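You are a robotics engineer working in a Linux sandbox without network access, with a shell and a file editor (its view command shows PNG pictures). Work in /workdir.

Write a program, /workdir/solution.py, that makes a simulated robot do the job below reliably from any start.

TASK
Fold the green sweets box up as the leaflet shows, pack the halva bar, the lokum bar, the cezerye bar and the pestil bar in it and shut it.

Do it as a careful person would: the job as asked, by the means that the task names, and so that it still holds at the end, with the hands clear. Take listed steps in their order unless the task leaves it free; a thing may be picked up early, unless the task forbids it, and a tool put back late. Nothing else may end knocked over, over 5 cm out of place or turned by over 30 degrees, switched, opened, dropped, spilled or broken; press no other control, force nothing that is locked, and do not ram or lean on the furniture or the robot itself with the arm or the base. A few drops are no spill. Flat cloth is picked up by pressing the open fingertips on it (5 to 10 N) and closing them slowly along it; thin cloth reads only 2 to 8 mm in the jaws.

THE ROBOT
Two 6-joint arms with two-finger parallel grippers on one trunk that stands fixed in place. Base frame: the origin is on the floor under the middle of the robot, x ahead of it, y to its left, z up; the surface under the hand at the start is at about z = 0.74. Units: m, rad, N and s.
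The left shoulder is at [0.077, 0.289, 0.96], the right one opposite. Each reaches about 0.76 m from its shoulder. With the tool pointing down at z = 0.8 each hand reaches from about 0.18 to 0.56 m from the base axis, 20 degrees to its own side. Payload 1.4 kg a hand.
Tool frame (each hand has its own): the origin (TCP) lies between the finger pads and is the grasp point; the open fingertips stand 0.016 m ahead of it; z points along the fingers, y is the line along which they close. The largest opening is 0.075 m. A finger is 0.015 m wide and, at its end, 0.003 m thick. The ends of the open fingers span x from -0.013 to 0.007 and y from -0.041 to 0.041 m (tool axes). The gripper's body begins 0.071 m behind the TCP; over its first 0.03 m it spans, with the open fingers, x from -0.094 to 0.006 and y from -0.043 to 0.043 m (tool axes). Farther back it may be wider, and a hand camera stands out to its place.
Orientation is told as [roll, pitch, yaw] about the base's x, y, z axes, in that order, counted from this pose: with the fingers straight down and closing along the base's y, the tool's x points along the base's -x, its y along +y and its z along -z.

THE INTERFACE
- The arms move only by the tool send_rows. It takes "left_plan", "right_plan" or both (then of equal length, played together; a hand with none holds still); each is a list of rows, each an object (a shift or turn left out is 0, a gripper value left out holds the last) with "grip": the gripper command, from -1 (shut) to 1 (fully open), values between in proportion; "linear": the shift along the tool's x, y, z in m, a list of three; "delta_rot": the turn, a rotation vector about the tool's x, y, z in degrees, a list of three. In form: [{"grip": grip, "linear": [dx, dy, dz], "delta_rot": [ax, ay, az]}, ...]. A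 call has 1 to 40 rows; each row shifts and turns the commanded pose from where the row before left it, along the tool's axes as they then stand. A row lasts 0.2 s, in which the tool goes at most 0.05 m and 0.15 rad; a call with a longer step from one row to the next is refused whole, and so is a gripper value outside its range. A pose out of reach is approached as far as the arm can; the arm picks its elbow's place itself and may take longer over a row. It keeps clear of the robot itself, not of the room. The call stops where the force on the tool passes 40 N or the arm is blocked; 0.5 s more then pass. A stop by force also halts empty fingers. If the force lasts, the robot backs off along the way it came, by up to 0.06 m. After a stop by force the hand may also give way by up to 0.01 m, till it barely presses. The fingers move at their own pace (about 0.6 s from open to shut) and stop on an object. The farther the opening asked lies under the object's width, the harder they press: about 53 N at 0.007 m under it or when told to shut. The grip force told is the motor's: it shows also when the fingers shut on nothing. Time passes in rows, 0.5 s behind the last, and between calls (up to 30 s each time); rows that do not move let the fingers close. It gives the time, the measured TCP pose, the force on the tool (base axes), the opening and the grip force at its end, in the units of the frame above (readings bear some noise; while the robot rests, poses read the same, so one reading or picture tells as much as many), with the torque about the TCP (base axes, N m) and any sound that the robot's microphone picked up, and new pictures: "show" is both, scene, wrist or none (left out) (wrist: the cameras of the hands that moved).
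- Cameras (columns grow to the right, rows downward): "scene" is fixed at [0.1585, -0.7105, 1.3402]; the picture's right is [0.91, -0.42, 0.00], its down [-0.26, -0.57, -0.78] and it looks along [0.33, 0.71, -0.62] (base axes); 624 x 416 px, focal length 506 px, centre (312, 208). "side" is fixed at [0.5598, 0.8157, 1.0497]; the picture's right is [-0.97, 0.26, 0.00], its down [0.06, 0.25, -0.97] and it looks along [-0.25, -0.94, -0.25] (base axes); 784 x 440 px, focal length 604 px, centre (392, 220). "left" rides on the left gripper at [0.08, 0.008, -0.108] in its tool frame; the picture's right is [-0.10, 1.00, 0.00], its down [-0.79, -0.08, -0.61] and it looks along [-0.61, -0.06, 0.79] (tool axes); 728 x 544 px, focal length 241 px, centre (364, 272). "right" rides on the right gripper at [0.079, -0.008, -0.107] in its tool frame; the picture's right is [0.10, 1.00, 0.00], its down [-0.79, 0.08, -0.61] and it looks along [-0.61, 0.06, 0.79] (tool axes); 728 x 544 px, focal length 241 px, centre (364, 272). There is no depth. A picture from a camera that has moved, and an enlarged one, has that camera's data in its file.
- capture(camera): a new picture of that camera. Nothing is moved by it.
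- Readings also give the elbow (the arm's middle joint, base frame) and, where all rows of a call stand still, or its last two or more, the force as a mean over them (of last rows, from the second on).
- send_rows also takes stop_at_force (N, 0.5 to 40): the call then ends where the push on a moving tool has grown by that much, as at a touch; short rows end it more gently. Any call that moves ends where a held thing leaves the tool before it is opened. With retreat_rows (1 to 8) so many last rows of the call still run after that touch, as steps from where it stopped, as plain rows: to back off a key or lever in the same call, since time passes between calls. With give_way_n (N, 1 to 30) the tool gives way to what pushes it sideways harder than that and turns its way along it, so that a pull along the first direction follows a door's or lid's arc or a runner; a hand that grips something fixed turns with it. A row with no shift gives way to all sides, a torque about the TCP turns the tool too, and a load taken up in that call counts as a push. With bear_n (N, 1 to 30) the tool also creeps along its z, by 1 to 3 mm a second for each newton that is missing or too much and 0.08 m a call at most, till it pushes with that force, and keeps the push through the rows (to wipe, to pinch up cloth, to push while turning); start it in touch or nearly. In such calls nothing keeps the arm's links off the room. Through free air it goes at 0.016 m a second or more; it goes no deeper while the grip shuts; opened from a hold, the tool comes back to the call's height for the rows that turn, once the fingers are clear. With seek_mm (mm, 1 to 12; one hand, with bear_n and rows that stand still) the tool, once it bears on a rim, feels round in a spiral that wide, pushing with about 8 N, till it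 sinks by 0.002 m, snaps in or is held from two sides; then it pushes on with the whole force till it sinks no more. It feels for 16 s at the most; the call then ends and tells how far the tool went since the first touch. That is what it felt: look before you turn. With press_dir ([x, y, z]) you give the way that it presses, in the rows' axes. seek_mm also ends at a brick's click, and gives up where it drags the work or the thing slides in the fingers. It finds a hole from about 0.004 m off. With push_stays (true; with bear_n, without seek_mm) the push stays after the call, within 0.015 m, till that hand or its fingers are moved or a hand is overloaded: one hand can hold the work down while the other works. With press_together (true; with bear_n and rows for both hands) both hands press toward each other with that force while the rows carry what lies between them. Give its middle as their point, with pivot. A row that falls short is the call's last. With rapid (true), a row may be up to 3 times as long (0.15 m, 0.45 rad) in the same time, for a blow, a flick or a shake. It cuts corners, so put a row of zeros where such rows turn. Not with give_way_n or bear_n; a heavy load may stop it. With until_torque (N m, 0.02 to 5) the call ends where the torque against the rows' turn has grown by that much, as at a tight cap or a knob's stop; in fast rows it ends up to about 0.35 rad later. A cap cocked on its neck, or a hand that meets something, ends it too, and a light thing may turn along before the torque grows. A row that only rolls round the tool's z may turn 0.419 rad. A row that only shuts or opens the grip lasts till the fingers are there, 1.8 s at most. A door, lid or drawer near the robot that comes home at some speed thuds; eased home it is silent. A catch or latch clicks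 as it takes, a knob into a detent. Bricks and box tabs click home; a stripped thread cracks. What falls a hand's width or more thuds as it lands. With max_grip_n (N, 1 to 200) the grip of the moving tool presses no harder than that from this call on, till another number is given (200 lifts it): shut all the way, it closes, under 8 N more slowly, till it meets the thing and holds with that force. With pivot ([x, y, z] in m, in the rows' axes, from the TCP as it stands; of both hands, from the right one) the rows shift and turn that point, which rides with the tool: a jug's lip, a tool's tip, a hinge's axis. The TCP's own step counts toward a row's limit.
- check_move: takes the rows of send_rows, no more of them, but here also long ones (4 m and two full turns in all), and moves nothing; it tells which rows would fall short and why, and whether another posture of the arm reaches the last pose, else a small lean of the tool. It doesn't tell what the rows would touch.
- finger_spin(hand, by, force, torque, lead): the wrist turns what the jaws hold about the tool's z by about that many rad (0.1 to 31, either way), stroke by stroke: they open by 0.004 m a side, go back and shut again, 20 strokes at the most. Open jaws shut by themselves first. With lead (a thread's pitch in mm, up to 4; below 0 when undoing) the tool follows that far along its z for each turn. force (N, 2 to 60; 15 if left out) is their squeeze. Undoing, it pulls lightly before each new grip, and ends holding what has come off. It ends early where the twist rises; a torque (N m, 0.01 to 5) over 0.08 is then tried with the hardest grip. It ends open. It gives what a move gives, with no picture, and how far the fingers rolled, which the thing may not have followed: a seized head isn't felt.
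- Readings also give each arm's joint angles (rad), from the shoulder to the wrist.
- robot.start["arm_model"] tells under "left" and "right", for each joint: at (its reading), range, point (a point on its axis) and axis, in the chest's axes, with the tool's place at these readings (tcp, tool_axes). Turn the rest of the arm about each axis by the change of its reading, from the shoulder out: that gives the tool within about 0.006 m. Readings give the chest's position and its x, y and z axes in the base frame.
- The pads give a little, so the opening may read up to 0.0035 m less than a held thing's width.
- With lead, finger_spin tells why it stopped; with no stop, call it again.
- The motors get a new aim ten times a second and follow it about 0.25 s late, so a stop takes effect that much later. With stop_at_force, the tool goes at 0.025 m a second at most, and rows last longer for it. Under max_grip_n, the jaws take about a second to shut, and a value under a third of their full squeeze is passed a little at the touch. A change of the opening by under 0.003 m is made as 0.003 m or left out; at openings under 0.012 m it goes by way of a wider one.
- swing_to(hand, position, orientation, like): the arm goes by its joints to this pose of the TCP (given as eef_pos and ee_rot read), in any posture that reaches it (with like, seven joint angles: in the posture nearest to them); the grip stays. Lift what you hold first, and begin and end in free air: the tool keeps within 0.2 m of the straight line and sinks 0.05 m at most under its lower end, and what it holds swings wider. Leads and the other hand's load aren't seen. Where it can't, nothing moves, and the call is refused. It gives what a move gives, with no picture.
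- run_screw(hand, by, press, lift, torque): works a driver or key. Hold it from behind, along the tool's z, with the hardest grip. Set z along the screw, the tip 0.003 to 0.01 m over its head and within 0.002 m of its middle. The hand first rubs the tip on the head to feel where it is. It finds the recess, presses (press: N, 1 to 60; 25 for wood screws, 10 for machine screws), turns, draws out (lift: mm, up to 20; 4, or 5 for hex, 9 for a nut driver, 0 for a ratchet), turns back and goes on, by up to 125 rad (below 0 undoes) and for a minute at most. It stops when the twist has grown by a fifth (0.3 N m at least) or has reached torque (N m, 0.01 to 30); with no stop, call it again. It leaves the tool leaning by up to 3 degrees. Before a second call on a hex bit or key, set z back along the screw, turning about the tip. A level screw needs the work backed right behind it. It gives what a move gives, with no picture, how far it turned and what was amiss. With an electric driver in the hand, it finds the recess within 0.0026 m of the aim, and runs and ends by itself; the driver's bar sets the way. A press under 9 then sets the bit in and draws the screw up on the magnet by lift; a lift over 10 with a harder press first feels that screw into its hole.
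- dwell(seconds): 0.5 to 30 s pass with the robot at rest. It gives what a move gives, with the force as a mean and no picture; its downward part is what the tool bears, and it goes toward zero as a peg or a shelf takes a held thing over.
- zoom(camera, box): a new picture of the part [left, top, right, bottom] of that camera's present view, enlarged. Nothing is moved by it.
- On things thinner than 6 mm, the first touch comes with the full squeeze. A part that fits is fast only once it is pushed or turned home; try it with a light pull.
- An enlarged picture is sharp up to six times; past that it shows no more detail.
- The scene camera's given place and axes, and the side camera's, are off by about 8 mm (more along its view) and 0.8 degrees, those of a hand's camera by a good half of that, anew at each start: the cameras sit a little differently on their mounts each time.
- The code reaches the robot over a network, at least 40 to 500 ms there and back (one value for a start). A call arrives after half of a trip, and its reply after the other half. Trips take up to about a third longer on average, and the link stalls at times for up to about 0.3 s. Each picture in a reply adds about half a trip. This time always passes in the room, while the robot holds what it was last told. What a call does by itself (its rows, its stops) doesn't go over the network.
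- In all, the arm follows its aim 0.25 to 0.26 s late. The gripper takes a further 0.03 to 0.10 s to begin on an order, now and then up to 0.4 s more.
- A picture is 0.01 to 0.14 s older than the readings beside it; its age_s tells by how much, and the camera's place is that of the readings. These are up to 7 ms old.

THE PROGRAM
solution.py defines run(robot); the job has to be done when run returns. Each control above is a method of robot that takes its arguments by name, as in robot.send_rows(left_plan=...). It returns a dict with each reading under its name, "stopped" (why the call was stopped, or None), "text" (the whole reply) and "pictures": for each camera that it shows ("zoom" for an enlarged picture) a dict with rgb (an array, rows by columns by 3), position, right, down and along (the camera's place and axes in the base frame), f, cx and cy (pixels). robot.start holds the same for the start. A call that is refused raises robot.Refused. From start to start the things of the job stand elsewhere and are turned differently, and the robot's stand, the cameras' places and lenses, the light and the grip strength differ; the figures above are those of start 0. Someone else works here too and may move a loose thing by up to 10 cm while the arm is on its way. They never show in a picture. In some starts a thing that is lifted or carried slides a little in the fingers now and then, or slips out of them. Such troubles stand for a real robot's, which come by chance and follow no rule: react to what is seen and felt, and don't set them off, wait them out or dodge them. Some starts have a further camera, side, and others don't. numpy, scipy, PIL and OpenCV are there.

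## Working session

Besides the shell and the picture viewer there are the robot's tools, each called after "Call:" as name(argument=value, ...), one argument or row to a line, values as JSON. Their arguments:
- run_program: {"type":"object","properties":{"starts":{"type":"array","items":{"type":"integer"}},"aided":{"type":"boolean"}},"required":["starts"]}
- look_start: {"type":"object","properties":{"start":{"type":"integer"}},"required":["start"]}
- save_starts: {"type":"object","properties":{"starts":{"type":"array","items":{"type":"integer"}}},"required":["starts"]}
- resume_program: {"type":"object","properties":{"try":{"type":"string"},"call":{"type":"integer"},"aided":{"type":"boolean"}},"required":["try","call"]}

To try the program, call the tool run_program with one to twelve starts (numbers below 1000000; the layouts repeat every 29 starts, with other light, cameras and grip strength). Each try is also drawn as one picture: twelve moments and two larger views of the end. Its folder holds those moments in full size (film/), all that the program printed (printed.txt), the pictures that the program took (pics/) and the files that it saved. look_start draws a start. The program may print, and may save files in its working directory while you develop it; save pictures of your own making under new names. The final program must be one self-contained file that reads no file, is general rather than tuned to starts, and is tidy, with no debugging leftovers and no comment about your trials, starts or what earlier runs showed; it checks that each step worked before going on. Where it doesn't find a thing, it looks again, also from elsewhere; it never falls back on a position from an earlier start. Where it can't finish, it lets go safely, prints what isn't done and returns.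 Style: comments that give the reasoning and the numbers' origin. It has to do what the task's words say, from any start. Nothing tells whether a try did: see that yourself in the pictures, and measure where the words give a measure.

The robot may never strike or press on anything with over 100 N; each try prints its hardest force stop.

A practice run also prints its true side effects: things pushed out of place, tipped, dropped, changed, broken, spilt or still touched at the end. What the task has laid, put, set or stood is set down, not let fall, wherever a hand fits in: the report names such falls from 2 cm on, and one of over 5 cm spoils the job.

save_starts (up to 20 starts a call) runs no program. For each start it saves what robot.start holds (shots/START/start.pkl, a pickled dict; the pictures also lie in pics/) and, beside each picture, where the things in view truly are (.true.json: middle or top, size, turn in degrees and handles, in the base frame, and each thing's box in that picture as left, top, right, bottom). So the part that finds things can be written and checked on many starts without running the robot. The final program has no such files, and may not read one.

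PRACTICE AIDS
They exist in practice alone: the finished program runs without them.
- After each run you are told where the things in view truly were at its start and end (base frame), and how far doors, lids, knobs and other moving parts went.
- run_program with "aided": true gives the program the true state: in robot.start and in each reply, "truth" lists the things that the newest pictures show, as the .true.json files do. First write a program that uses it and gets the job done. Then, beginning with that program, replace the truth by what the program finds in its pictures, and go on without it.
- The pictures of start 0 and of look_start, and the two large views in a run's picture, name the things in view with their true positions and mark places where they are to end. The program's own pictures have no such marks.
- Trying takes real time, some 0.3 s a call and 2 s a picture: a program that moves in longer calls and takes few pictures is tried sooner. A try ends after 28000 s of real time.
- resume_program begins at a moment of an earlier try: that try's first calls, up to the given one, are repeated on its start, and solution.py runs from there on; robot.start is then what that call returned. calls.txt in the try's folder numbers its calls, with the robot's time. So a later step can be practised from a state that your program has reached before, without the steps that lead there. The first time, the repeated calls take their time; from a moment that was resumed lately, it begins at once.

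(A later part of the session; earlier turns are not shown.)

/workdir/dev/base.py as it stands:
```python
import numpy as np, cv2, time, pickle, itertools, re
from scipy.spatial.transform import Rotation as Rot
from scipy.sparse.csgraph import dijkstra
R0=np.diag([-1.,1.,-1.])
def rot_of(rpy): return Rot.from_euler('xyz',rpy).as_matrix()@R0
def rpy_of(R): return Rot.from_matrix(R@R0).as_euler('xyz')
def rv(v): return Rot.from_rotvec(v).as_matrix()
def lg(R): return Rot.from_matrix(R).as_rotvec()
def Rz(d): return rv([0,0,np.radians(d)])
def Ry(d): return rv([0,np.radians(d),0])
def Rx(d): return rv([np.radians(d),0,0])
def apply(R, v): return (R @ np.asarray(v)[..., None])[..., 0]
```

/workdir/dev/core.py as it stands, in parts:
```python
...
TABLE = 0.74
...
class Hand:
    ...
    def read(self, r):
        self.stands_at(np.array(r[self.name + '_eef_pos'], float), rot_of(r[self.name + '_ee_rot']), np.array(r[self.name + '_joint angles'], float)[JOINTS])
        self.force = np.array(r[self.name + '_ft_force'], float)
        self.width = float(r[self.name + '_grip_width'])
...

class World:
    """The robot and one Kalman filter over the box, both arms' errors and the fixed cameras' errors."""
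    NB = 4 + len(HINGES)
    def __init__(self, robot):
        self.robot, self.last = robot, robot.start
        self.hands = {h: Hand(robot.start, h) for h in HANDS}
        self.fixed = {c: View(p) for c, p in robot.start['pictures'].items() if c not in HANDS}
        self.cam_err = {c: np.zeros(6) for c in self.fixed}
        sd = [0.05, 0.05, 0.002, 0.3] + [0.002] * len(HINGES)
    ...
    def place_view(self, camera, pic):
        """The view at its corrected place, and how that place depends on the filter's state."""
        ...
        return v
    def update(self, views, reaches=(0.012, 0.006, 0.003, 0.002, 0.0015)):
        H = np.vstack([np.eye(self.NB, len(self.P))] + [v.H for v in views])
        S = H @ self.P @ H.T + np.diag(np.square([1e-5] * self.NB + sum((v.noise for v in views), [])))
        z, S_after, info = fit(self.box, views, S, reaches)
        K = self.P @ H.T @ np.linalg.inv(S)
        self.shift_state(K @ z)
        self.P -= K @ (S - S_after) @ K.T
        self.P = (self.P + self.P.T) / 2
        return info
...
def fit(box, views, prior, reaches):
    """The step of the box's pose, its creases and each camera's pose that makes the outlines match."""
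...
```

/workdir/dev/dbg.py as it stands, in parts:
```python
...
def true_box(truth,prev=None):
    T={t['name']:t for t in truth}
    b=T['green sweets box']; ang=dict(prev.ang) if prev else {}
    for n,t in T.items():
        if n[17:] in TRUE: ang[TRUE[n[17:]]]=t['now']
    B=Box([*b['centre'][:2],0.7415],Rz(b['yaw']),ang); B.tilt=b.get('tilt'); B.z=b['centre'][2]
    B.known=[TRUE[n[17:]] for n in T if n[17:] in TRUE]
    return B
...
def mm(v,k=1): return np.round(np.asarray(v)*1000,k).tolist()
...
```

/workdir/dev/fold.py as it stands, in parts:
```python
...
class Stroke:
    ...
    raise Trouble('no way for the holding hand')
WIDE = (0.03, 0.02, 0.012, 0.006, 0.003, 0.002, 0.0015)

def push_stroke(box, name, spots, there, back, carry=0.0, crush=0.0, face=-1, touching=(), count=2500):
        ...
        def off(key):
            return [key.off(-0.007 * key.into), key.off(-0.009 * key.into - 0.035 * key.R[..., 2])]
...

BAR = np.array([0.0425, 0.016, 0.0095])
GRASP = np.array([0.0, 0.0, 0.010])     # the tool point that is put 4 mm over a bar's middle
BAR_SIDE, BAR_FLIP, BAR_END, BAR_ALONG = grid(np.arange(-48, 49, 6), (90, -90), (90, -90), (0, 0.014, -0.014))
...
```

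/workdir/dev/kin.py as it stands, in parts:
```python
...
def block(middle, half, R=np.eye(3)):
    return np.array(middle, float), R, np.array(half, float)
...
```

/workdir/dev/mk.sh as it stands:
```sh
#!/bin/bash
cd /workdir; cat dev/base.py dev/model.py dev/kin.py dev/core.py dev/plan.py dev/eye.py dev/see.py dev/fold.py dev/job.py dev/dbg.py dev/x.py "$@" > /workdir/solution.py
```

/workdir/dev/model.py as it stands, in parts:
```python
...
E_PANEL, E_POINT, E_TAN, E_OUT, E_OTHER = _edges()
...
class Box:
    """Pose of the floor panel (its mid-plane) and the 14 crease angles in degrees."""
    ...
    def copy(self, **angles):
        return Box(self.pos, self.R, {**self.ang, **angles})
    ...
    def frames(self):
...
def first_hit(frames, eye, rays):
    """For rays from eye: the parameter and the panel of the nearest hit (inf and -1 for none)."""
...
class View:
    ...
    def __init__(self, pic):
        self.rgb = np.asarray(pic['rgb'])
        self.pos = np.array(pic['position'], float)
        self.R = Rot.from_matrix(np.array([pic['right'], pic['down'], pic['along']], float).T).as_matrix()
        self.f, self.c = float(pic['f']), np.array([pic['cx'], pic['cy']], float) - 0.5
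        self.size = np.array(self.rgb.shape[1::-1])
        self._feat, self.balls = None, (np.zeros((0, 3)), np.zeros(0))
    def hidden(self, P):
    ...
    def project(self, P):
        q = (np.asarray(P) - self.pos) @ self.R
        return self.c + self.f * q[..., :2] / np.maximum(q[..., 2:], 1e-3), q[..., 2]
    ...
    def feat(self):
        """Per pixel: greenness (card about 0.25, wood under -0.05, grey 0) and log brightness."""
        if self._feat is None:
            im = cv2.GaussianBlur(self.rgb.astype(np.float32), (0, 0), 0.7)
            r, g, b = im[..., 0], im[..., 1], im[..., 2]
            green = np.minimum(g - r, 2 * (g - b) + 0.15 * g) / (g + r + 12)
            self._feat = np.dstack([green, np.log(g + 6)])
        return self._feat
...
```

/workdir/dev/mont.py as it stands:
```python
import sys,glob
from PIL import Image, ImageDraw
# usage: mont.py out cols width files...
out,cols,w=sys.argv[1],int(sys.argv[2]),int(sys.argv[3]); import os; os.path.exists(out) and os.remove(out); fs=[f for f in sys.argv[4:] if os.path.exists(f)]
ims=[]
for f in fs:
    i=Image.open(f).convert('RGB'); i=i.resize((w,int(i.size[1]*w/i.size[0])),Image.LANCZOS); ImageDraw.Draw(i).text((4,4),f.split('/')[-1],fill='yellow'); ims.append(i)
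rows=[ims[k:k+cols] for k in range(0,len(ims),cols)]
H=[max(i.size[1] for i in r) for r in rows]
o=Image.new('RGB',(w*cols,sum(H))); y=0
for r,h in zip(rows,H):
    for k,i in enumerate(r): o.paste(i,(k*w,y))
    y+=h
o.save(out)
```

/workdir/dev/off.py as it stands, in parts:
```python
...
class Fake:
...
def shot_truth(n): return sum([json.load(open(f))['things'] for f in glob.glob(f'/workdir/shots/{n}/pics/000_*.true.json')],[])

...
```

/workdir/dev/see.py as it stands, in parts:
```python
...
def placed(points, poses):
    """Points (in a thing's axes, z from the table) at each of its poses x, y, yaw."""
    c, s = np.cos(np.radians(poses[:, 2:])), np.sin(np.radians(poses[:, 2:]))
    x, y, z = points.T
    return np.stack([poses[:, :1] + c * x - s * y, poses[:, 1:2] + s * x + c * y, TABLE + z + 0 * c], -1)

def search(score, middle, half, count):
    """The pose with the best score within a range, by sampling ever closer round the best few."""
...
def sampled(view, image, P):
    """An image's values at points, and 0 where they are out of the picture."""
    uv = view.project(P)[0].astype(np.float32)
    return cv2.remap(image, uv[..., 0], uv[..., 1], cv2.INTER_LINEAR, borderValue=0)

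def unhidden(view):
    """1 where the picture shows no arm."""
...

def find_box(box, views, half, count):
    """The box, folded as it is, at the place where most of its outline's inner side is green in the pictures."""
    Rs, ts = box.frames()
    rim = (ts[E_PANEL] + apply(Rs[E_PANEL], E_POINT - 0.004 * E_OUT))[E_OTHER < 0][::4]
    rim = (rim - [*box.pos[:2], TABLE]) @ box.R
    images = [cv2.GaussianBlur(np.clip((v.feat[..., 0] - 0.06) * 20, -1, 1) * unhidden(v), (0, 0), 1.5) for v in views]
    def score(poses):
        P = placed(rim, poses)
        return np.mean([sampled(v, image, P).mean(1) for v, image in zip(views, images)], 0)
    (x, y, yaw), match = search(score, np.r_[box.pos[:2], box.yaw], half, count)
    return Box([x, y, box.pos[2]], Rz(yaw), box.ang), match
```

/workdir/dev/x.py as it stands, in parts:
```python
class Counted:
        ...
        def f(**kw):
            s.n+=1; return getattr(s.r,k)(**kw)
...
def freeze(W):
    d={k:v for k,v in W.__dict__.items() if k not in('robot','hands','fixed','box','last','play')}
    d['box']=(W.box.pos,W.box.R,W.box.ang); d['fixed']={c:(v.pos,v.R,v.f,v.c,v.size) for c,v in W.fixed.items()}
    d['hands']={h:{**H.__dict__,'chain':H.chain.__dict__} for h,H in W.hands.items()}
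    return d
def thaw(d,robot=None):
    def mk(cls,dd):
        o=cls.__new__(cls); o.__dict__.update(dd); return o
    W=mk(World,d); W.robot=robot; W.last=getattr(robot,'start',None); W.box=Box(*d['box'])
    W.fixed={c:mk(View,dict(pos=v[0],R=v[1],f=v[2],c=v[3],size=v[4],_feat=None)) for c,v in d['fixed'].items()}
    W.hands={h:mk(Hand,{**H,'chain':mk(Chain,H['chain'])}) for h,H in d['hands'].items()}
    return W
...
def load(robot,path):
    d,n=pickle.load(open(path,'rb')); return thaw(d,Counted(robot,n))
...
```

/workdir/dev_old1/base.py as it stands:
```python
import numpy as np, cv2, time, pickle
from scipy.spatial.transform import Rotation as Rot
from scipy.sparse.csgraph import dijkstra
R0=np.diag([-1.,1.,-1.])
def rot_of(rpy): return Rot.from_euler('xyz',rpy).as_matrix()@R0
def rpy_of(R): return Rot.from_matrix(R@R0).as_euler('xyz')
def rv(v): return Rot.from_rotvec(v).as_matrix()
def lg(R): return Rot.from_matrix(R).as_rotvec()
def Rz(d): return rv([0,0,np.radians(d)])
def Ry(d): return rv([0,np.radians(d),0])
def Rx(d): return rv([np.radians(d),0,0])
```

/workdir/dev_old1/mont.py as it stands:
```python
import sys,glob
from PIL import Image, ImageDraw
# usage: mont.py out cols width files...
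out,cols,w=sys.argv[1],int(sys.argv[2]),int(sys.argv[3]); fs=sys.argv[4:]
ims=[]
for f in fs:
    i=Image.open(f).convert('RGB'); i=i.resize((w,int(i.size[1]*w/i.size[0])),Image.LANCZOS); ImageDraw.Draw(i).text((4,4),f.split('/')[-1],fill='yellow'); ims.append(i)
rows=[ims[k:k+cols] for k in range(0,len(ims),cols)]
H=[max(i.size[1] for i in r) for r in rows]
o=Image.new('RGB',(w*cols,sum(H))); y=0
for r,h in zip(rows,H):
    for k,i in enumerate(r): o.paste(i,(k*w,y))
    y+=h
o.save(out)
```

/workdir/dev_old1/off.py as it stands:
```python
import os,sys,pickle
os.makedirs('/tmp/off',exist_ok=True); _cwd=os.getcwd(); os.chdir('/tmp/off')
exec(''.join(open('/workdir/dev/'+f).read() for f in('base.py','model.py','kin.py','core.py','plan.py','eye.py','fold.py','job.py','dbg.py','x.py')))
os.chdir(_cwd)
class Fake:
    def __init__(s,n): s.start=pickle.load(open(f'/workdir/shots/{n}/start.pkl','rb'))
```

View /tmp/m.png

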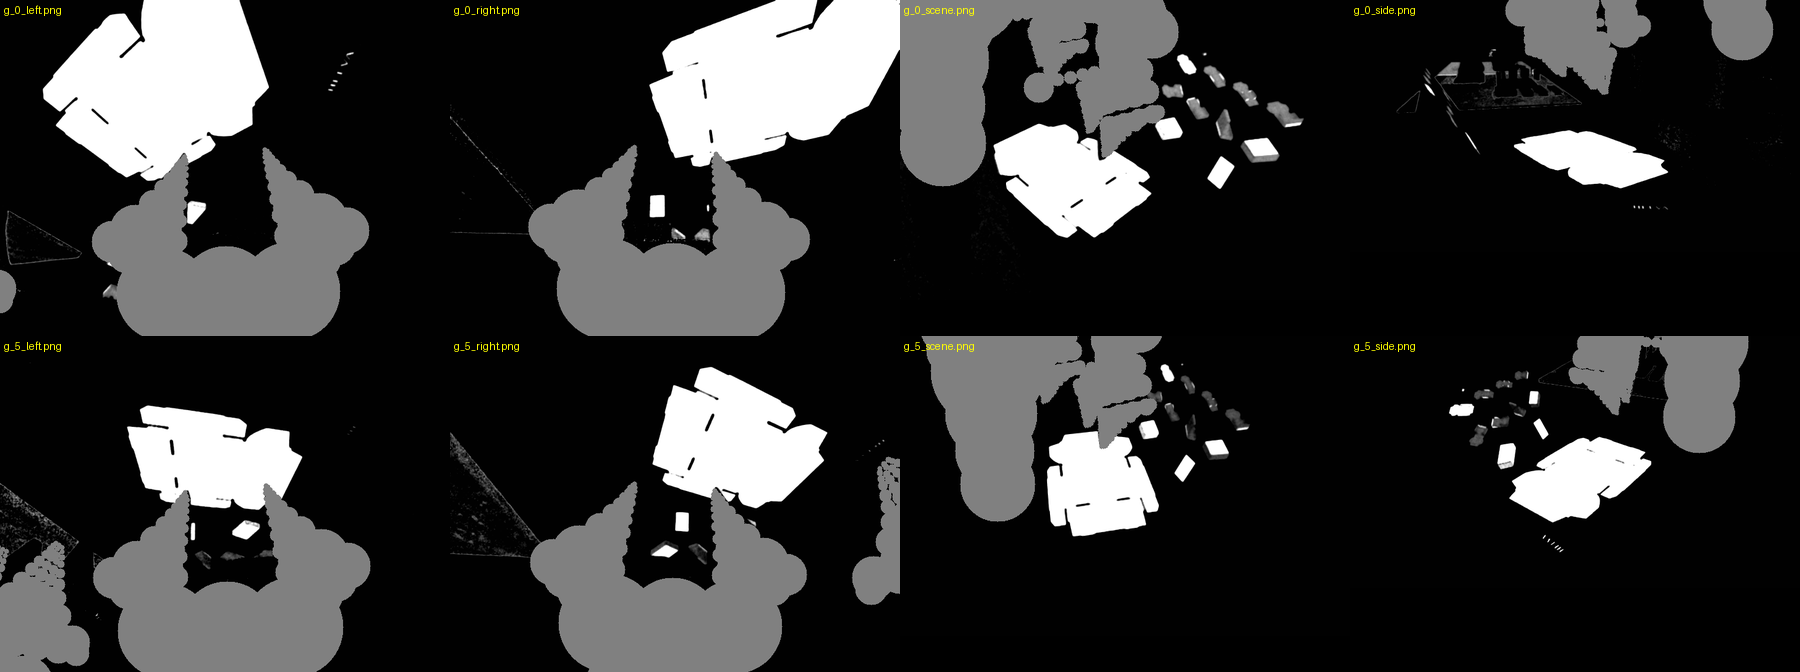

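```bash
cd /workdir && python3 - <<'EOF'
s=open('dev/see.py').read()
i=s.index('def find_box')
s=s[:i]+'''def find_box(box, views, half):
    """The box, folded as it is, moved within a range to where its outline lies least outside the green of the pictures."""
    Rs, ts = box.frames()
    rim = ((ts[E_PANEL] + apply(Rs[E_PANEL], E_POINT))[E_OTHER < 0][::4] - [*box.pos[:2], TABLE]) @ box.R
    images = []
    for v in views:
        bare = (v.feat[..., 0] < 0.08) * unhidden(v)
        metres = cv2.distanceTransform(bare.astype(np.uint8), cv2.DIST_L2, 3) * np.linalg.norm(v.pos - box.pos) / v.f
        images.append(((1 - np.minimum(metres, 0.04) / 0.02 - 0.2) * unhidden(v)).astype(np.float32) * 0.3 - np.minimum(metres, 0.04) / 0.02)
    def score(poses):
        P = placed(rim, poses)
        return np.mean([sampled(v, image, P).mean(1) for v, image in zip(views, images)], 0)
    x, y, yaw = search(score, np.r_[box.pos[:2], box.yaw], half, 8000)[0]
    return Box([x, y, box.pos[2]], Rz(yaw), box.ang)
'''
s=s.replace("images.append(((1 - np.minimum(metres, 0.04) / 0.02 - 0.2) * unhidden(v)).astype(np.float32) * 0.3 - np.minimum(metres, 0.04) / 0.02)","images.append((0.3 * unhidden(v) - np.minimum(metres, 0.04) / 0.02).astype(np.float32))")
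open('dev/see.py','w').write(s)
s=open('dev/core.py').read()
s=s.replace('''    def update(self, views, reaches=(0.012, 0.006, 0.003, 0.002, 0.0015)):
''','''    def update(self, views, reaches=FINE, guesses=()):
        """Fit the state to pictures, from the best of some guesses at the box. Gives the share of the outline that matches."""
''')
s=s.replace('''        z, S_after, info = fit(self.box, views, S, reaches)
''','''        fits = [(box, *fit(box, [copy.copy(v) for v in views], S, reaches)) for box in guesses or [self.box]]
        self.box, z, S_after, info = max(fits, key=lambda f: f[3]['all'][0] - 0.3 * f[3]['all'][1])
        for i, v in enumerate(views):
            d = z[self.NB + 6 * i:][:6]
            v.pos, v.R = v.pos + d[:3], rv(d[3:]) @ v.R
''')
s=s.replace('''class World:''','''FINE = (0.012, 0.006, 0.003, 0.002, 0.0015)      # how far from its expected place an edge is sought, round by round
WIDE = (0.03, 0.02) + FINE
class World:''')
open('dev/core.py','w').write(s)
s=open('dev/fold.py').read()
s=s.replace("WIDE = (0.03, 0.02, 0.012, 0.006, 0.003, 0.002, 0.0015)\n","")
open('dev/fold.py','w').write(s)
s=open('dev/base.py').read()
s=s.replace("itertools, re","itertools, re, copy")
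open('dev/base.py','w').write(s)
EOF
cat > /tmp/t3.py <<'EOF'
exec(open('/workdir/dev/off.py').read())
out={}
for n in range(29):
    rb=Fake(n); W=World(rb); T=true_box(shot_truth(n)); t=time.time()
    W.box=Box([0.38,0,0.7415],np.eye(3))
    views=[W.place_view(c,p) for c,p in rb.start['pictures'].items() if c!='side' or n%2]
    gs=[find_box(Box([0.38,0,0.7415],Rz(a)),views,(0.2,0.3,50)) for a in (0,90,180,270)]; t1=time.time()-t
    e0=min([(mm(b.pos-T.pos,0)[:2],round((b.yaw-T.yaw+180)%360-180)) for b in gs],key=lambda e:abs(e[1]))
    info=W.update(views,WIDE,gs)
    print(n,len(views),*e0,'->',mm(W.box.pos-T.pos,0),round((W.box.yaw-T.yaw+180)%360-180,1),info['all'],round(t1,1),round(time.time()-t,1))
    out[n]=freeze(W)
pickle.dump(out,open('/tmp/starts.pkl','wb'))
EOF
python3 /tmp/t3.py
```

```text
0 3 [-9.0, 13.0] 19 -> [-44.0, 103.0, -1.0] -178.3 (188, 857) 0.5 0.9
1 4 [8.0, 3.0] 0 -> [5.0, 1.0, 0.0] 0.2 (1235, 1333) 0.6 1.3
2 3 [7.0, -17.0] 4 -> [2.0, -3.0, -0.0] 0.3 (829, 948) 0.5 1.0
3 4 [-6.0, -3.0] 2 -> [5.0, 0.0, 0.0] 0.4 (1066, 1302) 0.7 1.3
4 3 [-16.0, 25.0] 4 -> [7.0, -3.0, 1.0] 0.5 (879, 932) 0.5 0.9
5 4 [-2.0, 8.0] -3 -> [13.0, -3.0, -0.0] 0.2 (1196, 1348) 0.5 1.1
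6 3 [1.0, 5.0] 1 -> [-3.0, 8.0, -1.0] 1.4 (730, 859) 0.4 0.8
7 4 [10.0, 20.0] 4 -> [8.0, 2.0, -0.0] 0.6 (1116, 1244) 0.5 1.0
8 3 [-39.0, 40.0] 23 -> [-57.0, 94.0, -1.0] -174.5 (125, 788) 0.4 0.8
9 4 [-0.0, -2.0] 1 -> [8.0, 2.0, 0.0] 0.1 (1149, 1301) 0.5 1.1
10 3 [-45.0, 32.0] 40 -> [-33.0, 23.0, 0.0] 37.5 (35, 812) 0.5 0.9
11 4 [3.0, 6.0] 0 -> [16.0, -3.0, -0.0] 0.1 (962, 1278) 0.7 1.2
12 3 [2.0, 0.0] 0 -> [11.0, 4.0, 0.0] -0.6 (868, 941) 0.5 1.0
13 4 [-0.0, -5.0] -1 -> [0.0, 3.0, -1.0] -0.1 (1229, 1351) 0.7 1.4
14 3 [18.0, 20.0] 2 -> [12.0, -0.0, -0.0] -0.4 (840, 919) 0.6 1.1
15 4 [6.0, -5.0] 1 -> [12.0, -2.0, -1.0] 0.3 (1130, 1334) 0.8 1.4
16 3 [15.0, -11.0] 2 -> [-0.0, 6.0, 1.0] 0.5 (847, 939) 0.6 1.1
17 4 [-3.0, 4.0] -2 -> [3.0, -1.0, -0.0] 0.2 (1072, 1171) 0.7 1.5
18 3 [7.0, -12.0] 0 -> [7.0, 2.0, -0.0] 0.8 (876, 944) 0.6 1.1
19 4 [23.0, 3.0] 2 -> [-2.0, -2.0, -1.0] 0.4 (1087, 1204) 0.8 1.4
20 3 [1.0, -6.0] 0 -> [6.0, 1.0, -0.0] 0.6 (980, 1043) 0.6 1.2
21 4 [2.0, 13.0] -1 -> [8.0, -1.0, -1.0] -0.2 (1232, 1385) 0.7 1.5
22 3 [-10.0, -15.0] 5 -> [11.0, 1.0, -0.0] 0.2 (841, 957) 0.6 1.2
23 4 [0.0, -4.0] 2 -> [-7.0, -4.0, -1.0] 0.2 (1099, 1349) 0.8 1.5
24 3 [17.0, 14.0] -2 -> [-2.0, 1.0, -0.0] 0.2 (826, 966) 0.6 1.1
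25 4 [5.0, 10.0] 1 -> [-2.0, 0.0, 1.0] 0.7 (1250, 1372) 0.8 1.5
26 3 [3.0, 1.0] 0 -> [11.0, 2.0, -0.0] -0.0 (781, 917) 0.6 1.2
27 4 [12.0, -7.0] 1 -> [7.0, 1.0, -0.0] 0.3 (1318, 1405) 0.7 1.5
28 3 [4.0, 4.0] -2 -> [6.0, -1.0, -1.0] -0.7 (757, 846) 0.6 1.1
```

```bash
cd /workdir && python3 - <<'EOF'
s=open('dev/see.py').read()
i=s.index('def find_box')
s=s[:i]+'''def find_box(box, views, half):
    """The box, folded as it is, moved within a range to where its silhouette lies nearest to that of the green in the pictures."""
    Rs, ts = frames = box.frames()
    rim = (ts[E_PANEL] + apply(Rs[E_PANEL], E_POINT + 0.002 * E_OUT))[::3]
    seen = []
    for v in views:
        green, shown = v.feat[..., 0] > 0.08, unhidden(v)
        far = sum(cv2.distanceTransform((m * shown).astype(np.uint8), cv2.DIST_L2, 3) for m in (green, ~green))
        image = 0.5 * shown - np.minimum(far * np.linalg.norm(v.pos - box.pos) / v.f, 0.04) / 0.04
        seen.append((v, image.astype(np.float32), (rim[first_hit(frames, v.pos, rim - v.pos)[1] < 0] - [*box.pos[:2], TABLE]) @ box.R))
    def score(poses):
        return np.mean([sampled(v, image, placed(points, poses)).mean(1) for v, image, points in seen], 0)
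    x, y, yaw = search(score, np.r_[box.pos[:2], box.yaw], half, 8000)[0]
    return Box([x, y, box.pos[2]], Rz(yaw), box.ang)
'''
s=s.replace("""        far = sum(cv2.distanceTransform((m * shown).astype(np.uint8), cv2.DIST_L2, 3) for m in (green, ~green))
        image = 0.5 * shown - np.minimum(far * np.linalg.norm(v.pos - box.pos) / v.f, 0.04) / 0.04
""","""        far = sum(cv2.distanceTransform((~(m & (shown > 0))).astype(np.uint8), cv2.DIST_L2, 3) for m in (green, ~green))
        image = shown * (0.7 - np.minimum(far * np.linalg.norm(v.pos - box.pos) / v.f, 0.05) / 0.05)
""")
open('dev/see.py','w').write(s)
EOF
python3 /tmp/t3.py; sed -i 's/or n%2\]/or n%2==0]/' /tmp/t3.py;  python3 /tmp/t3.py | awk '{print $1,$2,$3,$4,$5,$10,$11,$12}' | paste - - -
```

```text
0 3 [2.0, -4.0] 3 -> [8.0, 4.0, -1.0] 0.4 (867, 935) 0.6 1.0
1 4 [5.0, 4.0] 0 -> [5.0, 2.0, 0.0] 0.2 (1235, 1333) 0.8 1.3
2 3 [7.0, -14.0] 5 -> [2.0, -3.0, -0.0] 0.3 (826, 948) 0.6 1.1
3 4 [-5.0, -6.0] 1 -> [5.0, 0.0, 0.0] 0.4 (1067, 1302) 1.0 1.7
4 3 [-14.0, 23.0] 1 -> [7.0, -3.0, 1.0] 0.5 (880, 932) 0.8 1.3
5 4 [-9.0, 7.0] 0 -> [13.0, -3.0, -0.0] 0.2 (1197, 1349) 1.1 1.7
6 3 [-6.0, -4.0] -2 -> [-3.0, 8.0, -1.0] 1.4 (731, 860) 0.7 1.2
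7 4 [4.0, 15.0] 4 -> [8.0, 2.0, -0.0] 0.6 (1116, 1244) 1.1 1.9
8 3 [1.0, 5.0] -1 -> [-8.0, 0.0, -1.0] 0.3 (725, 868) 0.9 1.5
9 4 [-8.0, 3.0] 0 -> [8.0, 2.0, 0.0] 0.1 (1149, 1301) 1.2 2.0
10 3 [13.0, 5.0] -3 -> [15.0, 5.0, -1.0] -4.9 (393, 988) 0.9 1.4
11 4 [1.0, 5.0] -2 -> [16.0, -4.0, -0.0] 0.1 (963, 1279) 1.1 1.9
12 3 [-11.0, -5.0] -1 -> [11.0, 4.0, 0.0] -0.6 (868, 942) 0.8 1.4
13 4 [-3.0, -8.0] 0 -> [0.0, 3.0, -1.0] -0.1 (1229, 1351) 1.2 2.0
14 3 [12.0, 14.0] 2 -> [12.0, -0.0, -0.0] -0.4 (840, 918) 0.9 1.5
15 4 [-0.0, -4.0] -1 -> [12.0, -2.0, -1.0] 0.3 (1130, 1334) 1.2 2.0
16 3 [11.0, -10.0] 1 -> [-0.0, 6.0, 1.0] 0.5 (847, 939) 0.9 1.4
17 4 [-2.0, -1.0] -1 -> [3.0, -1.0, -0.0] 0.2 (1073, 1171) 1.3 2.1
18 3 [5.0, -12.0] 1 -> [7.0, 2.0, -0.0] 0.8 (876, 944) 0.8 1.5
19 4 [19.0, 2.0] 1 -> [-2.0, -2.0, -1.0] 0.4 (1087, 1204) 1.2 2.0
20 3 [-2.0, -4.0] 0 -> [6.0, 1.0, -0.0] 0.6 (980, 1043) 0.9 1.5
21 4 [-0.0, 11.0] 1 -> [8.0, -1.0, -1.0] -0.2 (1232, 1385) 1.3 2.0
22 3 [-10.0, -16.0] 2 -> [11.0, 1.0, -0.0] 0.2 (841, 957) 1.0 1.6
23 4 [-4.0, -5.0] 3 -> [-7.0, -4.0, -1.0] 0.2 (1100, 1349) 1.2 1.9
24 3 [11.0, 13.0] -1 -> [-2.0, 1.0, -0.0] 0.2 (829, 966) 0.9 1.5
25 4 [2.0, 9.0] 1 -> [-2.0, 0.0, 1.0] 0.7 (1250, 1372) 1.2 1.9
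26 3 [-6.0, 3.0] 0 -> [11.0, 2.0, -0.0] -0.0 (783, 918) 1.0 1.6
27 4 [-2.0, -3.0] -1 -> [7.0, 1.0, -0.0] 0.3 (1317, 1404) 1.3 2.1
28 3 [3.0, 4.0] -1 -> [6.0, -1.0, -1.0] -0.7 (758, 846) 0.9 1.4
0 4 [1.0, -4.0] 3 0.3 (1161, 1308)	1 3 [2.0, 10.0] 0 0.5 (910, 981)	2 4 [1.0, -12.0] 3 0.2 (1125, 1312)
3 3 [-5.0, -6.0] 0 0.8 (738, 936)	4 4 [-14.0, 21.0] 1 0.3 (1109, 1297)	5 3 [-11.0, 13.0] 2 0.0 (876, 982)
6 4 [-10.0, -12.0] -1 1.0 (1051, 1230)	7 3 [9.0, 15.0] 4 0.6 (811, 885)	8 4 [2.0, 7.0] -1 0.4 (935, 1233)
9 3 [-5.0, -2.0] 0 0.1 (853, 934)	10 4 [3.0, -2.0] 1 -0.6 (899, 1341)	11 3 [-0.0, 11.0] 0 0.2 (701, 911)
12 4 [-2.0, -3.0] 0 -0.4 (1177, 1301)	13 3 [-6.0, -4.0] 3 -0.1 (935, 991)	14 4 [11.0, 20.0] 1 -0.4 (1175, 1278)
15 3 [0.0, -6.0] 0 0.6 (805, 966)	16 4 [10.0, -11.0] 1 0.5 (1121, 1298)	17 3 [-5.0, 2.0] -2 0.4 (740, 806)
18 4 [3.0, -13.0] 0 0.2 (1154, 1306)	19 3 [21.0, 3.0] 2 0.7 (806, 848)	20 4 [-1.0, -1.0] 1 0.4 (1299, 1408)
21 3 [-2.0, 12.0] 0 -0.5 (950, 1023)	22 4 [-0.0, -9.0] 0 0.2 (1118, 1329)	23 3 [-4.0, -4.0] 3 0.5 (898, 989)
24 4 [10.0, 11.0] -1 0.0 (1075, 1307)	25 3 [3.0, 8.0] 2 0.9 (947, 1001)	26 4 [-4.0, 4.0] 0 -0.3 (1112, 1271)
27 3 [-4.0, -2.0] 0 0.4 (1000, 1040)	28 4 [4.0, 7.0] -1 -0.6 (1047, 1213)	
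```

```bash
cd /workdir && cat > /tmp/t3.py <<'EOF'
exec(open('/workdir/dev/off.py').read())
out={}
for n in range(29):
  line=[]
  for side in (0,1):
    rb=Fake(n); W=World(rb); T=true_box(shot_truth(n)); t=time.time()
    W.box=Box([0.38,0,0.7415],np.eye(3))
    views=[W.place_view(c,p) for c,p in rb.start['pictures'].items() if c!='side' or side]
    gs=[find_box(Box([0.38,0,0.7415],Rz(a)),views,(0.2,0.3,50)) for a in (0,90,180,270)]; t1=time.time()-t
    info=W.update(views,(0.06,0.045,0.03)+WIDE,gs)
    line+=[mm(W.box.pos-T.pos,0),round((W.box.yaw-T.yaw+180)%360-180,1),round(info['all'][0]/info['all'][1],2)]
  print(n,*line)
  out[n]=freeze(W)
pickle.dump(out,open('/tmp/starts.pkl','wb'))
EOF
python3 /tmp/t3.py
cat > /tmp/t5.py <<'EOF'
exec(open('/workdir/dev/off.py').read())
S=pickle.load(open('/tmp/starts.pkl','rb'))
import collections
D=collections.defaultdict(list)
for n in range(29):
    rb=Fake(n); W=thaw(S[n],rb); tr={t['name']:t for t in shot_truth(n)}; T=true_box(shot_truth(n))
    for c,p in rb.start['pictures'].items():
        v=W.place_view(c,p); im=np.log(cv2.GaussianBlur(v.rgb.astype(np.float32),(0,0),0.7)+6)
        ch=np.dstack([im[...,0]-im[...,1],im[...,2]-im[...,1],im[...,1]])
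        m=(ch[...,0]>0.1)&(ch[...,0]<0.45)&(ch[...,1]<-0.25)&(ch[...,1]>-0.8)
        wood=np.median(ch[m],0); D['wood'].append(wood); D['woodsd'].append(ch[m].std(0))
        for k in ('halva','lokum','cezerye','pestil'):
            if k+' bar' not in tr: continue
            t=tr[k+' bar']; pts=np.array([(x,y,0.018) for x in np.linspace(-.036,.036,12) for y in(-.011,0,.011)])
            P=placed(pts,np.array([[*(np.array(t['centre'][:2])+(W.box.pos-T.pos)[:2]),t['yaw']]]))
            if sampled(v,unhidden(v),P).min()<1: continue
            D[k].append(np.median(sampled(v,ch,P)[0],0)-wood)
for k,v in D.items(): print(k,len(v)); print(np.percentile(v,[3,10,50,90,97],axis=0).round(2).T)
EOF
python3 /tmp/t5.py
```

```text
0 [8.0, 4.0, -1.0] 0.4 0.93 [7.0, 2.0, -1.0] 0.3 0.89
1 [5.0, 2.0, 1.0] 0.5 0.93 [5.0, 1.0, 0.0] 0.2 0.93
2 [2.0, -3.0, -0.0] 0.3 0.87 [2.0, -1.0, -1.0] 0.2 0.86
3 [6.0, 2.0, 0.0] 0.8 0.79 [5.0, 0.0, 0.0] 0.4 0.82
4 [7.0, -3.0, 1.0] 0.5 0.94 [6.0, -3.0, 1.0] 0.3 0.86
5 [15.0, -4.0, -0.0] 0.0 0.89 [13.0, -3.0, -0.0] 0.2 0.89
6 [-3.0, 8.0, -1.0] 1.4 0.85 [-3.0, 6.0, -1.0] 1.0 0.85
7 [9.0, 4.0, -0.0] 0.6 0.92 [8.0, 2.0, -0.0] 0.6 0.9
8 [-8.0, 0.0, -1.0] 0.3 0.84 [-6.0, -2.0, -1.0] 0.4 0.76
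9 [9.0, 1.0, 0.0] 0.1 0.91 [8.0, 2.0, 0.0] 0.1 0.88
10 [3.0, 1.0, 0.0] -0.9 0.73 [2.0, 2.0, -0.0] -0.5 0.77
11 [17.0, -2.0, 0.0] 0.2 0.77 [16.0, -4.0, -0.0] 0.1 0.75
12 [11.0, 4.0, 0.0] -0.6 0.92 [10.0, 5.0, 0.0] -0.4 0.91
13 [-1.0, 2.0, -0.0] -0.1 0.94 [0.0, 3.0, -1.0] -0.1 0.91
14 [12.0, -0.0, -0.0] -0.4 0.91 [11.0, 1.0, -0.0] -0.4 0.92
15 [12.0, -2.0, -1.0] 0.6 0.83 [12.0, -2.0, -1.0] 0.3 0.85
16 [-0.0, 6.0, 1.0] 0.5 0.9 [0.0, 5.0, 0.0] 0.5 0.86
17 [4.0, -1.0, 0.0] 0.4 0.92 [3.0, -1.0, -0.0] 0.2 0.92
18 [7.0, 2.0, -0.0] 0.8 0.93 [7.0, 0.0, -1.0] 0.2 0.88
19 [-3.0, -1.0, -1.0] 0.7 0.95 [-2.0, -2.0, -1.0] 0.4 0.9
20 [6.0, 1.0, -0.0] 0.6 0.94 [6.0, -1.0, -0.0] 0.4 0.92
21 [8.0, -1.0, -1.0] -0.5 0.93 [8.0, -1.0, -1.0] -0.2 0.89
22 [11.0, 1.0, -0.0] 0.2 0.88 [10.0, 1.0, -0.0] 0.2 0.84
23 [-8.0, -3.0, -0.0] 0.5 0.91 [-7.0, -4.0, -1.0] 0.2 0.81
24 [-2.0, 1.0, -0.0] 0.2 0.86 [-1.0, 6.0, -1.0] 0.0 0.82
25 [-1.0, 1.0, 0.0] 0.9 0.95 [-2.0, 0.0, 1.0] 0.7 0.91
26 [11.0, 2.0, -0.0] -0.0 0.85 [8.0, 1.0, -0.0] -0.3 0.87
27 [7.0, 3.0, -0.0] 0.4 0.96 [7.0, 1.0, -0.0] 0.3 0.94
28 [6.0, -0.0, -1.0] -0.6 0.89 [6.0, 0.0, -1.0] -0.6 0.86
wood 116
[[ 0.16  0.17  0.21  0.26  0.27]
 [-0.42 -0.4  -0.36 -0.31 -0.29]
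 [ 4.7   4.76  4.91  5.07  5.14]]
woodsd 116
[[0.02 0.02 0.02 0.03 0.03]
 [0.03 0.03 0.04 0.05 0.06]
 [0.12 0.14 0.19 0.34 0.37]]
cezerye 88
[[-0.12  0.11  0.2   0.26  0.27]
 [-0.34 -0.29 -0.16  0.01  0.26]
 [-0.23 -0.17  0.03  0.2   0.36]]
pestil 90
[[-0.16 -0.06  0.04  0.09  0.12]
 [ 0.36  0.43  0.54  0.64  0.67]
 [-0.85 -0.67 -0.42 -0.18  0.39]]
lokum 80
[[ 0.03  0.11  0.16  0.18  0.19]
 [ 0.35  0.38  0.41  0.44  0.44]
 [-0.08 -0.03  0.05  0.19  0.33]]
halva 89
[[-0.22 -0.21 -0.18 -0.17 -0.17]
 [ 0.19  0.2   0.23  0.25  0.26]
 [ 0.29  0.31  0.39  0.48  0.54]]
```

```bash
cd /workdir && cat >> dev/see.py <<'EOF'

# Log red over green, log blue over green and log brightness, each less that of the table's wood, which takes out a camera's colour cast.
COLOURS = {'wood': (0, 0, -0.15), 'green': (-0.65, 0.2, -0.6), 'grey': (-0.17, 0.3, -0.9), 'halva': (-0.18, 0.25, 0.3),
           'lokum': (0.18, 0.41, -0.05), 'cezerye': (0.3, -0.3, -0.15), 'pestil': (0.06, 0.64, -0.75)}
BARS = ('halva', 'lokum', 'cezerye', 'pestil')
BAR = np.array([0.0425, 0.016, 0.0095])     # half sizes

def colours(view):
    """For each colour, how much each pixel belongs to it (0 where an arm is in the way)."""
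    r, g, b = np.log(cv2.GaussianBlur(view.rgb.astype(np.float32), (0, 0), 0.7) + 6).transpose(2, 0, 1)
    hue = np.dstack([r - g, b - g, g])
    wood = hue[(np.abs(hue[..., 0] - 0.27) < 0.17) & (np.abs(hue[..., 1] + 0.5) < 0.27)]
    hue -= np.median(wood, 0) if len(wood) > 2000 else np.float32([0.21, -0.36, 4.9])
    far = np.array([np.square((hue - np.float32(c)) * np.float32([1, 1, 0.25])).sum(2) for c in COLOURS.values()])
    near = np.exp((far.min(0) - far) / 0.015)
    return dict(zip(COLOURS, near / near.sum(0) * unhidden(view)))

def ring(a, b):
    """Points round a rectangle with these half sizes."""
    return np.array([(u * a, s * b) for s in (-1, 1) for u in np.linspace(-0.9, 0.9, 7)] + [(s * a, u * b) for s in (-1, 1) for u in (-0.7, -0.25, 0.25, 0.7)])

def level(points, z):
    return np.c_[points, np.full(len(points), z)]

def find_bar(name, views, middle=(0.42, 0.0), half=(0.36, 0.7), floor=0.0):
    """A bar's block and how well it matches (0 to 1): its colour just inside its outline, and table or card just outside."""
    images = []
    for v in views:
        c = v.colours = v.colours or colours(v)
        # Print and glare are as white as the halva's wrapper.
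        own = c[name] + 0.5 * c['halva'] * (name != 'halva')
        images.append((own - c['wood'] - 0.5 * c['green'] - 0.3 * c['grey'], c['wood'] + c['green'] - own, c[name], sum(c.values())))
    inside, outside = ring(*BAR[:2] - 0.002), ring(*BAR[:2] + 0.003)
    points = np.concatenate([level(p, floor + z) for p in (inside, outside) for z in (0.001, 2 * BAR[2])])
    def score(poses):
        P, total, shown = placed(points, poses), 0, 0
        for v, (own, ground, _, seen) in zip(views, images):
            a, b = np.split(P, 2, 1)
            # A point beside the bar is hidden by it at one of the two heights at most.
            match = sampled(v, own, a).mean(1) + np.maximum(*np.split(sampled(v, ground, b), 2, 1)).mean(1)
            weight = 1 / np.linalg.norm(a[:, 0] - v.pos, axis=1) ** 2
            total, shown = total + weight * match / 2, shown + weight * (0.1 + 0.9 * sampled(v, seen, a).mean(1))
        return total / shown
    cells = np.stack(np.meshgrid(*[np.arange(m - h, m + h, 0.005) for m, h in zip(middle, half)], [TABLE + floor + BAR[2]], indexing='ij'), -1)[:, :, 0]
    plan = sum(sampled(v, image[2], cells) for v, image in zip(views, images)) / (0.5 + sum(sampled(v, image[3], cells) for v, image in zip(views, images)))
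    spots = cv2.GaussianBlur(plan, (0, 0), 2) - 2 * cv2.GaussianBlur(plan, (0, 0), 9)
    found = []
    for _ in range(4):
        i, j = np.unravel_index(spots.argmax(), spots.shape)
        spots[max(i - 6, 0):i + 7, max(j - 6, 0):j + 7] = -9
        found.append(search(score, np.r_[cells[i, j, :2], 0], (0.03, 0.03, 90), 1500))
    (x, y, yaw), match = max(found, key=lambda f: f[1])
    return block((x, y, TABLE + floor + BAR[2]), BAR, Rz(yaw)), match

SHEET = np.array([0.21, 0.149, 0.004])      # the leaflet is an A3 sheet that leans back on its stand at 60 degrees
def find_leaflet(views):
    """The leaflet's block and how well it matches: white along its margin, and wood before its foot and beside its lower corners."""
    def on_sheet(points):
        return level(np.array(points), 0) @ Rx(60).T + [0, 0, 0.003]
    margin = on_sheet([(x, 0.005) for x in np.linspace(-0.2, 0.2, 11)] + [(s * 0.205, y) for s in (-1, 1) for y in np.linspace(0.01, 0.29, 12)])
    beside = np.r_[[(x, -0.008, 0) for x in np.linspace(-0.2, 0.2, 11)], on_sheet([(s * 0.218, y) for s in (-1, 1) for y in np.linspace(0.01, 0.15, 8)])]
    images = []
    for v in views:
        c = v.colours = v.colours or colours(v)
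        white = cv2.GaussianBlur(c['halva'] + 0.7 * c['grey'] - c['wood'], (0, 0), 2)
        images.append((white, cv2.GaussianBlur(c['wood'] - 0.5 * c['halva'], (0, 0), 2)))
    def score(poses):
        return np.mean([sampled(v, white, placed(margin, poses)).mean(1) + sampled(v, wood, placed(beside, poses)).mean(1) for v, (white, wood) in zip(views, images)], 0) / 2
    (x, y, yaw), match = search(score, (0.62, 0, -90), (0.25, 0.4, 40), 20000)
    R = Rz(yaw) @ Rx(60)
    return block([x, y, TABLE + 0.003] + SHEET[1] * R[:, 1], SHEET, R), match
EOF
python3 - <<'EOF'
s=open('/workdir/dev/model.py').read()
s=s.replace("self._feat, self.balls = None, (np.zeros((0, 3)), np.zeros(0))","self._feat, self.colours, self.balls = None, None, (np.zeros((0, 3)), np.zeros(0))")
open('/workdir/dev/model.py','w').write(s)
s=open('/workdir/dev/fold.py').read()
s=s.replace("BAR = np.array([0.0425, 0.016, 0.0095])\n","")
open('/workdir/dev/fold.py','w').write(s)
EOF
cat > /tmp/t6.py <<'EOF'
exec(open('/workdir/dev/off.py').read())
S=pickle.load(open('/tmp/starts.pkl','rb'))
def wire(im,v,b,col):
    m,R,h=b; C=np.array([m+R@(h*s) for s in itertools.product((-1,1),repeat=3)]); uv,d=v.project(C)
    for i,j in itertools.combinations(range(8),2):
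        if bin(i^j).count('1')==1 and min(d[i],d[j])>0.02: cv2.line(im,uv[i].round().astype(int).tolist(),uv[j].round().astype(int).tolist(),col,1,cv2.LINE_AA)
res={}
for n in map(int,sys.argv[1:]):
    rb=Fake(n); W=thaw(S[n],rb); tr={t['name']:t for t in shot_truth(n)}; T=true_box(shot_truth(n)); t0=time.time()
    views=[W.place_view(c,p) for c,p in rb.start['pictures'].items() if c!='side']
    line=[]
    for k in BARS:
        b,m=find_bar(k,views); W.things[k]=b; t=tr.get(k+' bar')
        yaw=np.degrees(np.arctan2(b[1][1,0],b[1][0,0]))
        line.append(f"{k[0]} {m:.2f} "+('?' if t is None else f"{mm(b[0][:2]-t['centre'][:2]-(W.box.pos-T.pos)[:2],0)} {(yaw-t['yaw']+90)%180-90:.0f}"))
    b,m=find_leaflet(views); W.things['leaflet']=b
    print(n,*line,'L',round(float(m),2),mm(b[0][:2],0),round(np.degrees(np.arctan2(b[1][1,0],b[1][0,0]))),round(time.time()-t0,1),sep=' | ')
    for v in views:
        im=v.rgb[:,:,::-1].copy()
        for b in W.things.values(): wire(im,v,b,(0,0,255))
        cv2.imwrite(f'/tmp/w_{n:02d}_{v.camera}.png',im)
    res[n]=W.things
pickle.dump(res,open('/tmp/things.pkl','wb'))
EOF
python3 /tmp/t6.py $(seq 0 28)
```

```text
0 | h 0.77 [-2.0, 1.0] 0 | l 0.85 [-0.0, 3.0] 1 | c 0.67 [2.0, -1.0] 1 | p 0.70 [2.0, 2.0] 0 | L | 0.4 | [678.0, -118.0] | -82 | 2.2
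1 | h 0.83 [-4.0, 1.0] 1 | l 0.58 [-160.0, -701.0] -3 | c 0.89 [3.0, 0.0] 2 | p 0.69 [4.0, -1.0] 1 | L | 0.44 | [720.0, 113.0] | -104 | 2.0
2 | h 0.84 [-5.0, -1.0] -0 | l 0.76 [-0.0, 2.0] 2 | c 0.75 [3.0, -0.0] 3 | p 0.84 [3.0, -1.0] 1 | L | 0.55 | [663.0, -55.0] | -81 | 2.0
3 | h 0.71 [0.0, 2.0] -1 | l 0.87 [2.0, 2.0] 1 | c 0.50 [3.0, -32.0] 85 | p 0.74 [2.0, -1.0] -0 | L | 0.28 | [627.0, 206.0] | -85 | 2.1
4 | h 0.64 [2.0, 0.0] 0 | l 0.66 [6.0, 4.0] 7 | c 0.65 [-86.0, 363.0] 15 | p 0.72 [1.0, -1.0] 0 | L | 0.51 | [627.0, -10.0] | -78 | 2.2
5 | h 0.72 [-1.0, 1.0] 1 | l 0.83 [4.0, 6.0] 1 | c 0.88 [188.0, 998.0] 55 | p 0.73 [1.0, -2.0] -1 | L | 0.45 | [640.0, 1.0] | -89 | 2.0
6 | h 0.66 [-8.0, -2.0] 2 | l 0.74 [-2.0, 7.0] 4 | c 0.86 [-176.0, 902.0] 63 | p 0.74 [2.0, -1.0] 4 | L | 0.32 | [772.0, -184.0] | -80 | 2.0
7 | h 0.77 [-4.0, 2.0] 1 | l 0.74 [3.0, 7.0] -0 | c 0.73 [1.0, 2.0] 2 | p 0.67 [5.0, 1.0] 1 | L | 0.4 | [752.0, -280.0] | -96 | 2.1
8 | h 0.79 [2.0, 3.0] -0 | l 0.91 [2.0, 0.0] 1 | c 0.58 [-2.0, 4.0] -1 | p 0.63 [-3.0, 1.0] 4 | L | 0.45 | [641.0, 137.0] | -99 | 2.2
9 | h 0.77 [2.0, -1.0] -1 | l 0.58 [6.0, 1.0] -2 | c 0.78 [-0.0, 1.0] 1 | p 0.67 [0.0, -1.0] -1 | L | 0.42 | [723.0, -108.0] | -92 | 2.1
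10 | h 0.75 [4.0, 1.0] -0 | l 0.74 [7.0, 2.0] 1 | c 0.61 [-2.0, 3.0] -0 | p 0.72 [-2.0, -0.0] -1 | L | 0.32 | [600.0, -122.0] | -82 | 2.0
11 | h 0.60 [-3.0, 1.0] -1 | l 0.79 [-0.0, 2.0] 1 | c 0.75 [2.0, 1.0] 1 | p 0.73 [6.0, -3.0] 0 | L | 0.39 | [773.0, -20.0] | -102 | 2.1
12 | h 0.52 [2.0, 1.0] 3 | l 0.89 [2.0, 1.0] 1 | c 0.80 [-184.0, 1067.0] -25 | p 0.78 [-0.0, 1.0] -1 | L | 0.43 | [770.0, -9.0] | -70 | 2.2
13 | h 0.70 [-2.0, -1.0] 1 | l 0.75 [2.0, 1.0] 1 | c 0.62 [4.0, -1.0] 1 | p 0.70 [2.0, -1.0] -2 | L | 0.41 | [771.0, -75.0] | -80 | 2.1
14 | h 0.64 [7.0, 13.0] -2 | l 0.92 [2.0, 2.0] 0 | c 0.79 [-91.0, 943.0] -53 | p 0.76 [-2.0, 1.0] 0 | L | 0.39 | [712.0, -75.0] | -85 | 2.0
15 | h 0.75 [-2.0, -1.0] 1 | l 0.85 [1.0, 4.0] 4 | c 0.69 [2.0, 7.0] -1 | p 0.76 [1.0, 0.0] 0 | L | 0.46 | [683.0, -115.0] | -100 | 2.0
16 | h 0.70 [-1.0, 2.0] -0 | l 0.90 [-1.0, 1.0] 1 | c 0.74 [3.0, 1.0] 2 | p 0.62 [4.0, 1.0] 8 | L | 0.3 | [780.0, -62.0] | -86 | 2.1
17 | h 0.81 [8.0, 16.0] 1 | l 0.91 [-0.0, 3.0] 1 | c 0.85 [1.0, -0.0] 0 | p 0.70 [-2.0, 2.0] -4 | L | 0.48 | [628.0, -12.0] | -80 | 2.1
18 | h 0.66 [-4.0, 2.0] -0 | l 0.82 [-2.0, 1.0] 2 | c 0.72 [2.0, 3.0] -1 | p 0.54 [5.0, 4.0] 0 | L | 0.37 | [780.0, 89.0] | -90 | 2.1
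19 | h 0.83 [2.0, 7.0] 0 | l 0.88 [-5.0, 2.0] 2 | c 0.69 [2.0, 0.0] -2 | p 0.65 [6.0, 2.0] 1 | L | 0.4 | [743.0, -66.0] | -87 | 2.1
20 | h 0.73 [-2.0, -0.0] -1 | l 0.86 [-0.0, 3.0] -1 | c 0.70 [0.0, 4.0] 1 | p 0.69 [3.0, 1.0] -1 | L | 0.51 | [607.0, -103.0] | -100 | 2.1
21 | h 0.68 [2.0, -0.0] -0 | l 0.78 [2.0, 1.0] -2 | c 0.54 [-2.0, 1.0] -0 | p 0.62 [3.0, -1.0] 2 | L | 0.45 | [649.0, -15.0] | -91 | 2.1
22 | h 0.70 [0.0, -0.0] -1 | l 0.91 [1.0, 1.0] 1 | c 0.64 [-3.0, 4.0] 0 | p 0.68 [1.0, 0.0] 0 | L | 0.51 | [653.0, 60.0] | -100 | 1.8
23 | h 0.85 [1.0, 0.0] -0 | l 1.06 [22.0, 43.0] 3 | c 0.74 [-3.0, 4.0] -3 | p 1.01 [54.0, 692.0] -32 | L | 0.44 | [634.0, -67.0] | -94 | 1.8
24 | h 0.53 [-4.0, 2.0] 1 | l 0.94 [-3.0, -1.0] 1 | c 0.84 [3.0, 0.0] 0 | p 0.67 [5.0, -1.0] 1 | L | 0.38 | [697.0, -107.0] | -92 | 2.0
25 | h 0.82 [-127.0, -629.0] -40 | l 0.83 [-4.0, 4.0] 0 | c 0.75 [1.0, 2.0] -1 | p 0.48 [1.0, 2.0] 18 | L | 0.37 | [724.0, -8.0] | -77 | 1.7
26 | h 0.65 [2.0, 1.0] -1 | l 0.82 [-2.0, -1.0] -0 | c 0.86 [-1.0, 3.0] -1 | p 0.60 [1.0, -2.0] 2 | L | 0.38 | [769.0, 63.0] | -88 | 1.7
27 | h 0.75 [-215.0, -673.0] -78 | l 0.73 [-1.0, 4.0] -0 | c 0.74 [5.0, 4.0] 1 | p 0.72 [6.0, 0.0] 1 | L | 0.44 | [712.0, -11.0] | -108 | 1.8
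28 | h 0.81 [-1.0, 0.0] 1 | l 0.86 [4.0, 1.0] -0 | c 0.70 [-1.0, 3.0] -1 | p 0.59 [1.0, -1.0] -2 | L | 0.35 | [823.0, -33.0] | -95 | 1.9
```

```bash
cd /workdir && python3 dev/mont.py /tmp/m.png 3 620 $(for n in 01 03 04 05 23; do echo /tmp/w_${n}_scene.png /tmp/w_${n}_left.png /tmp/w_${n}_right.png; done)
```

```text
(no output)
```

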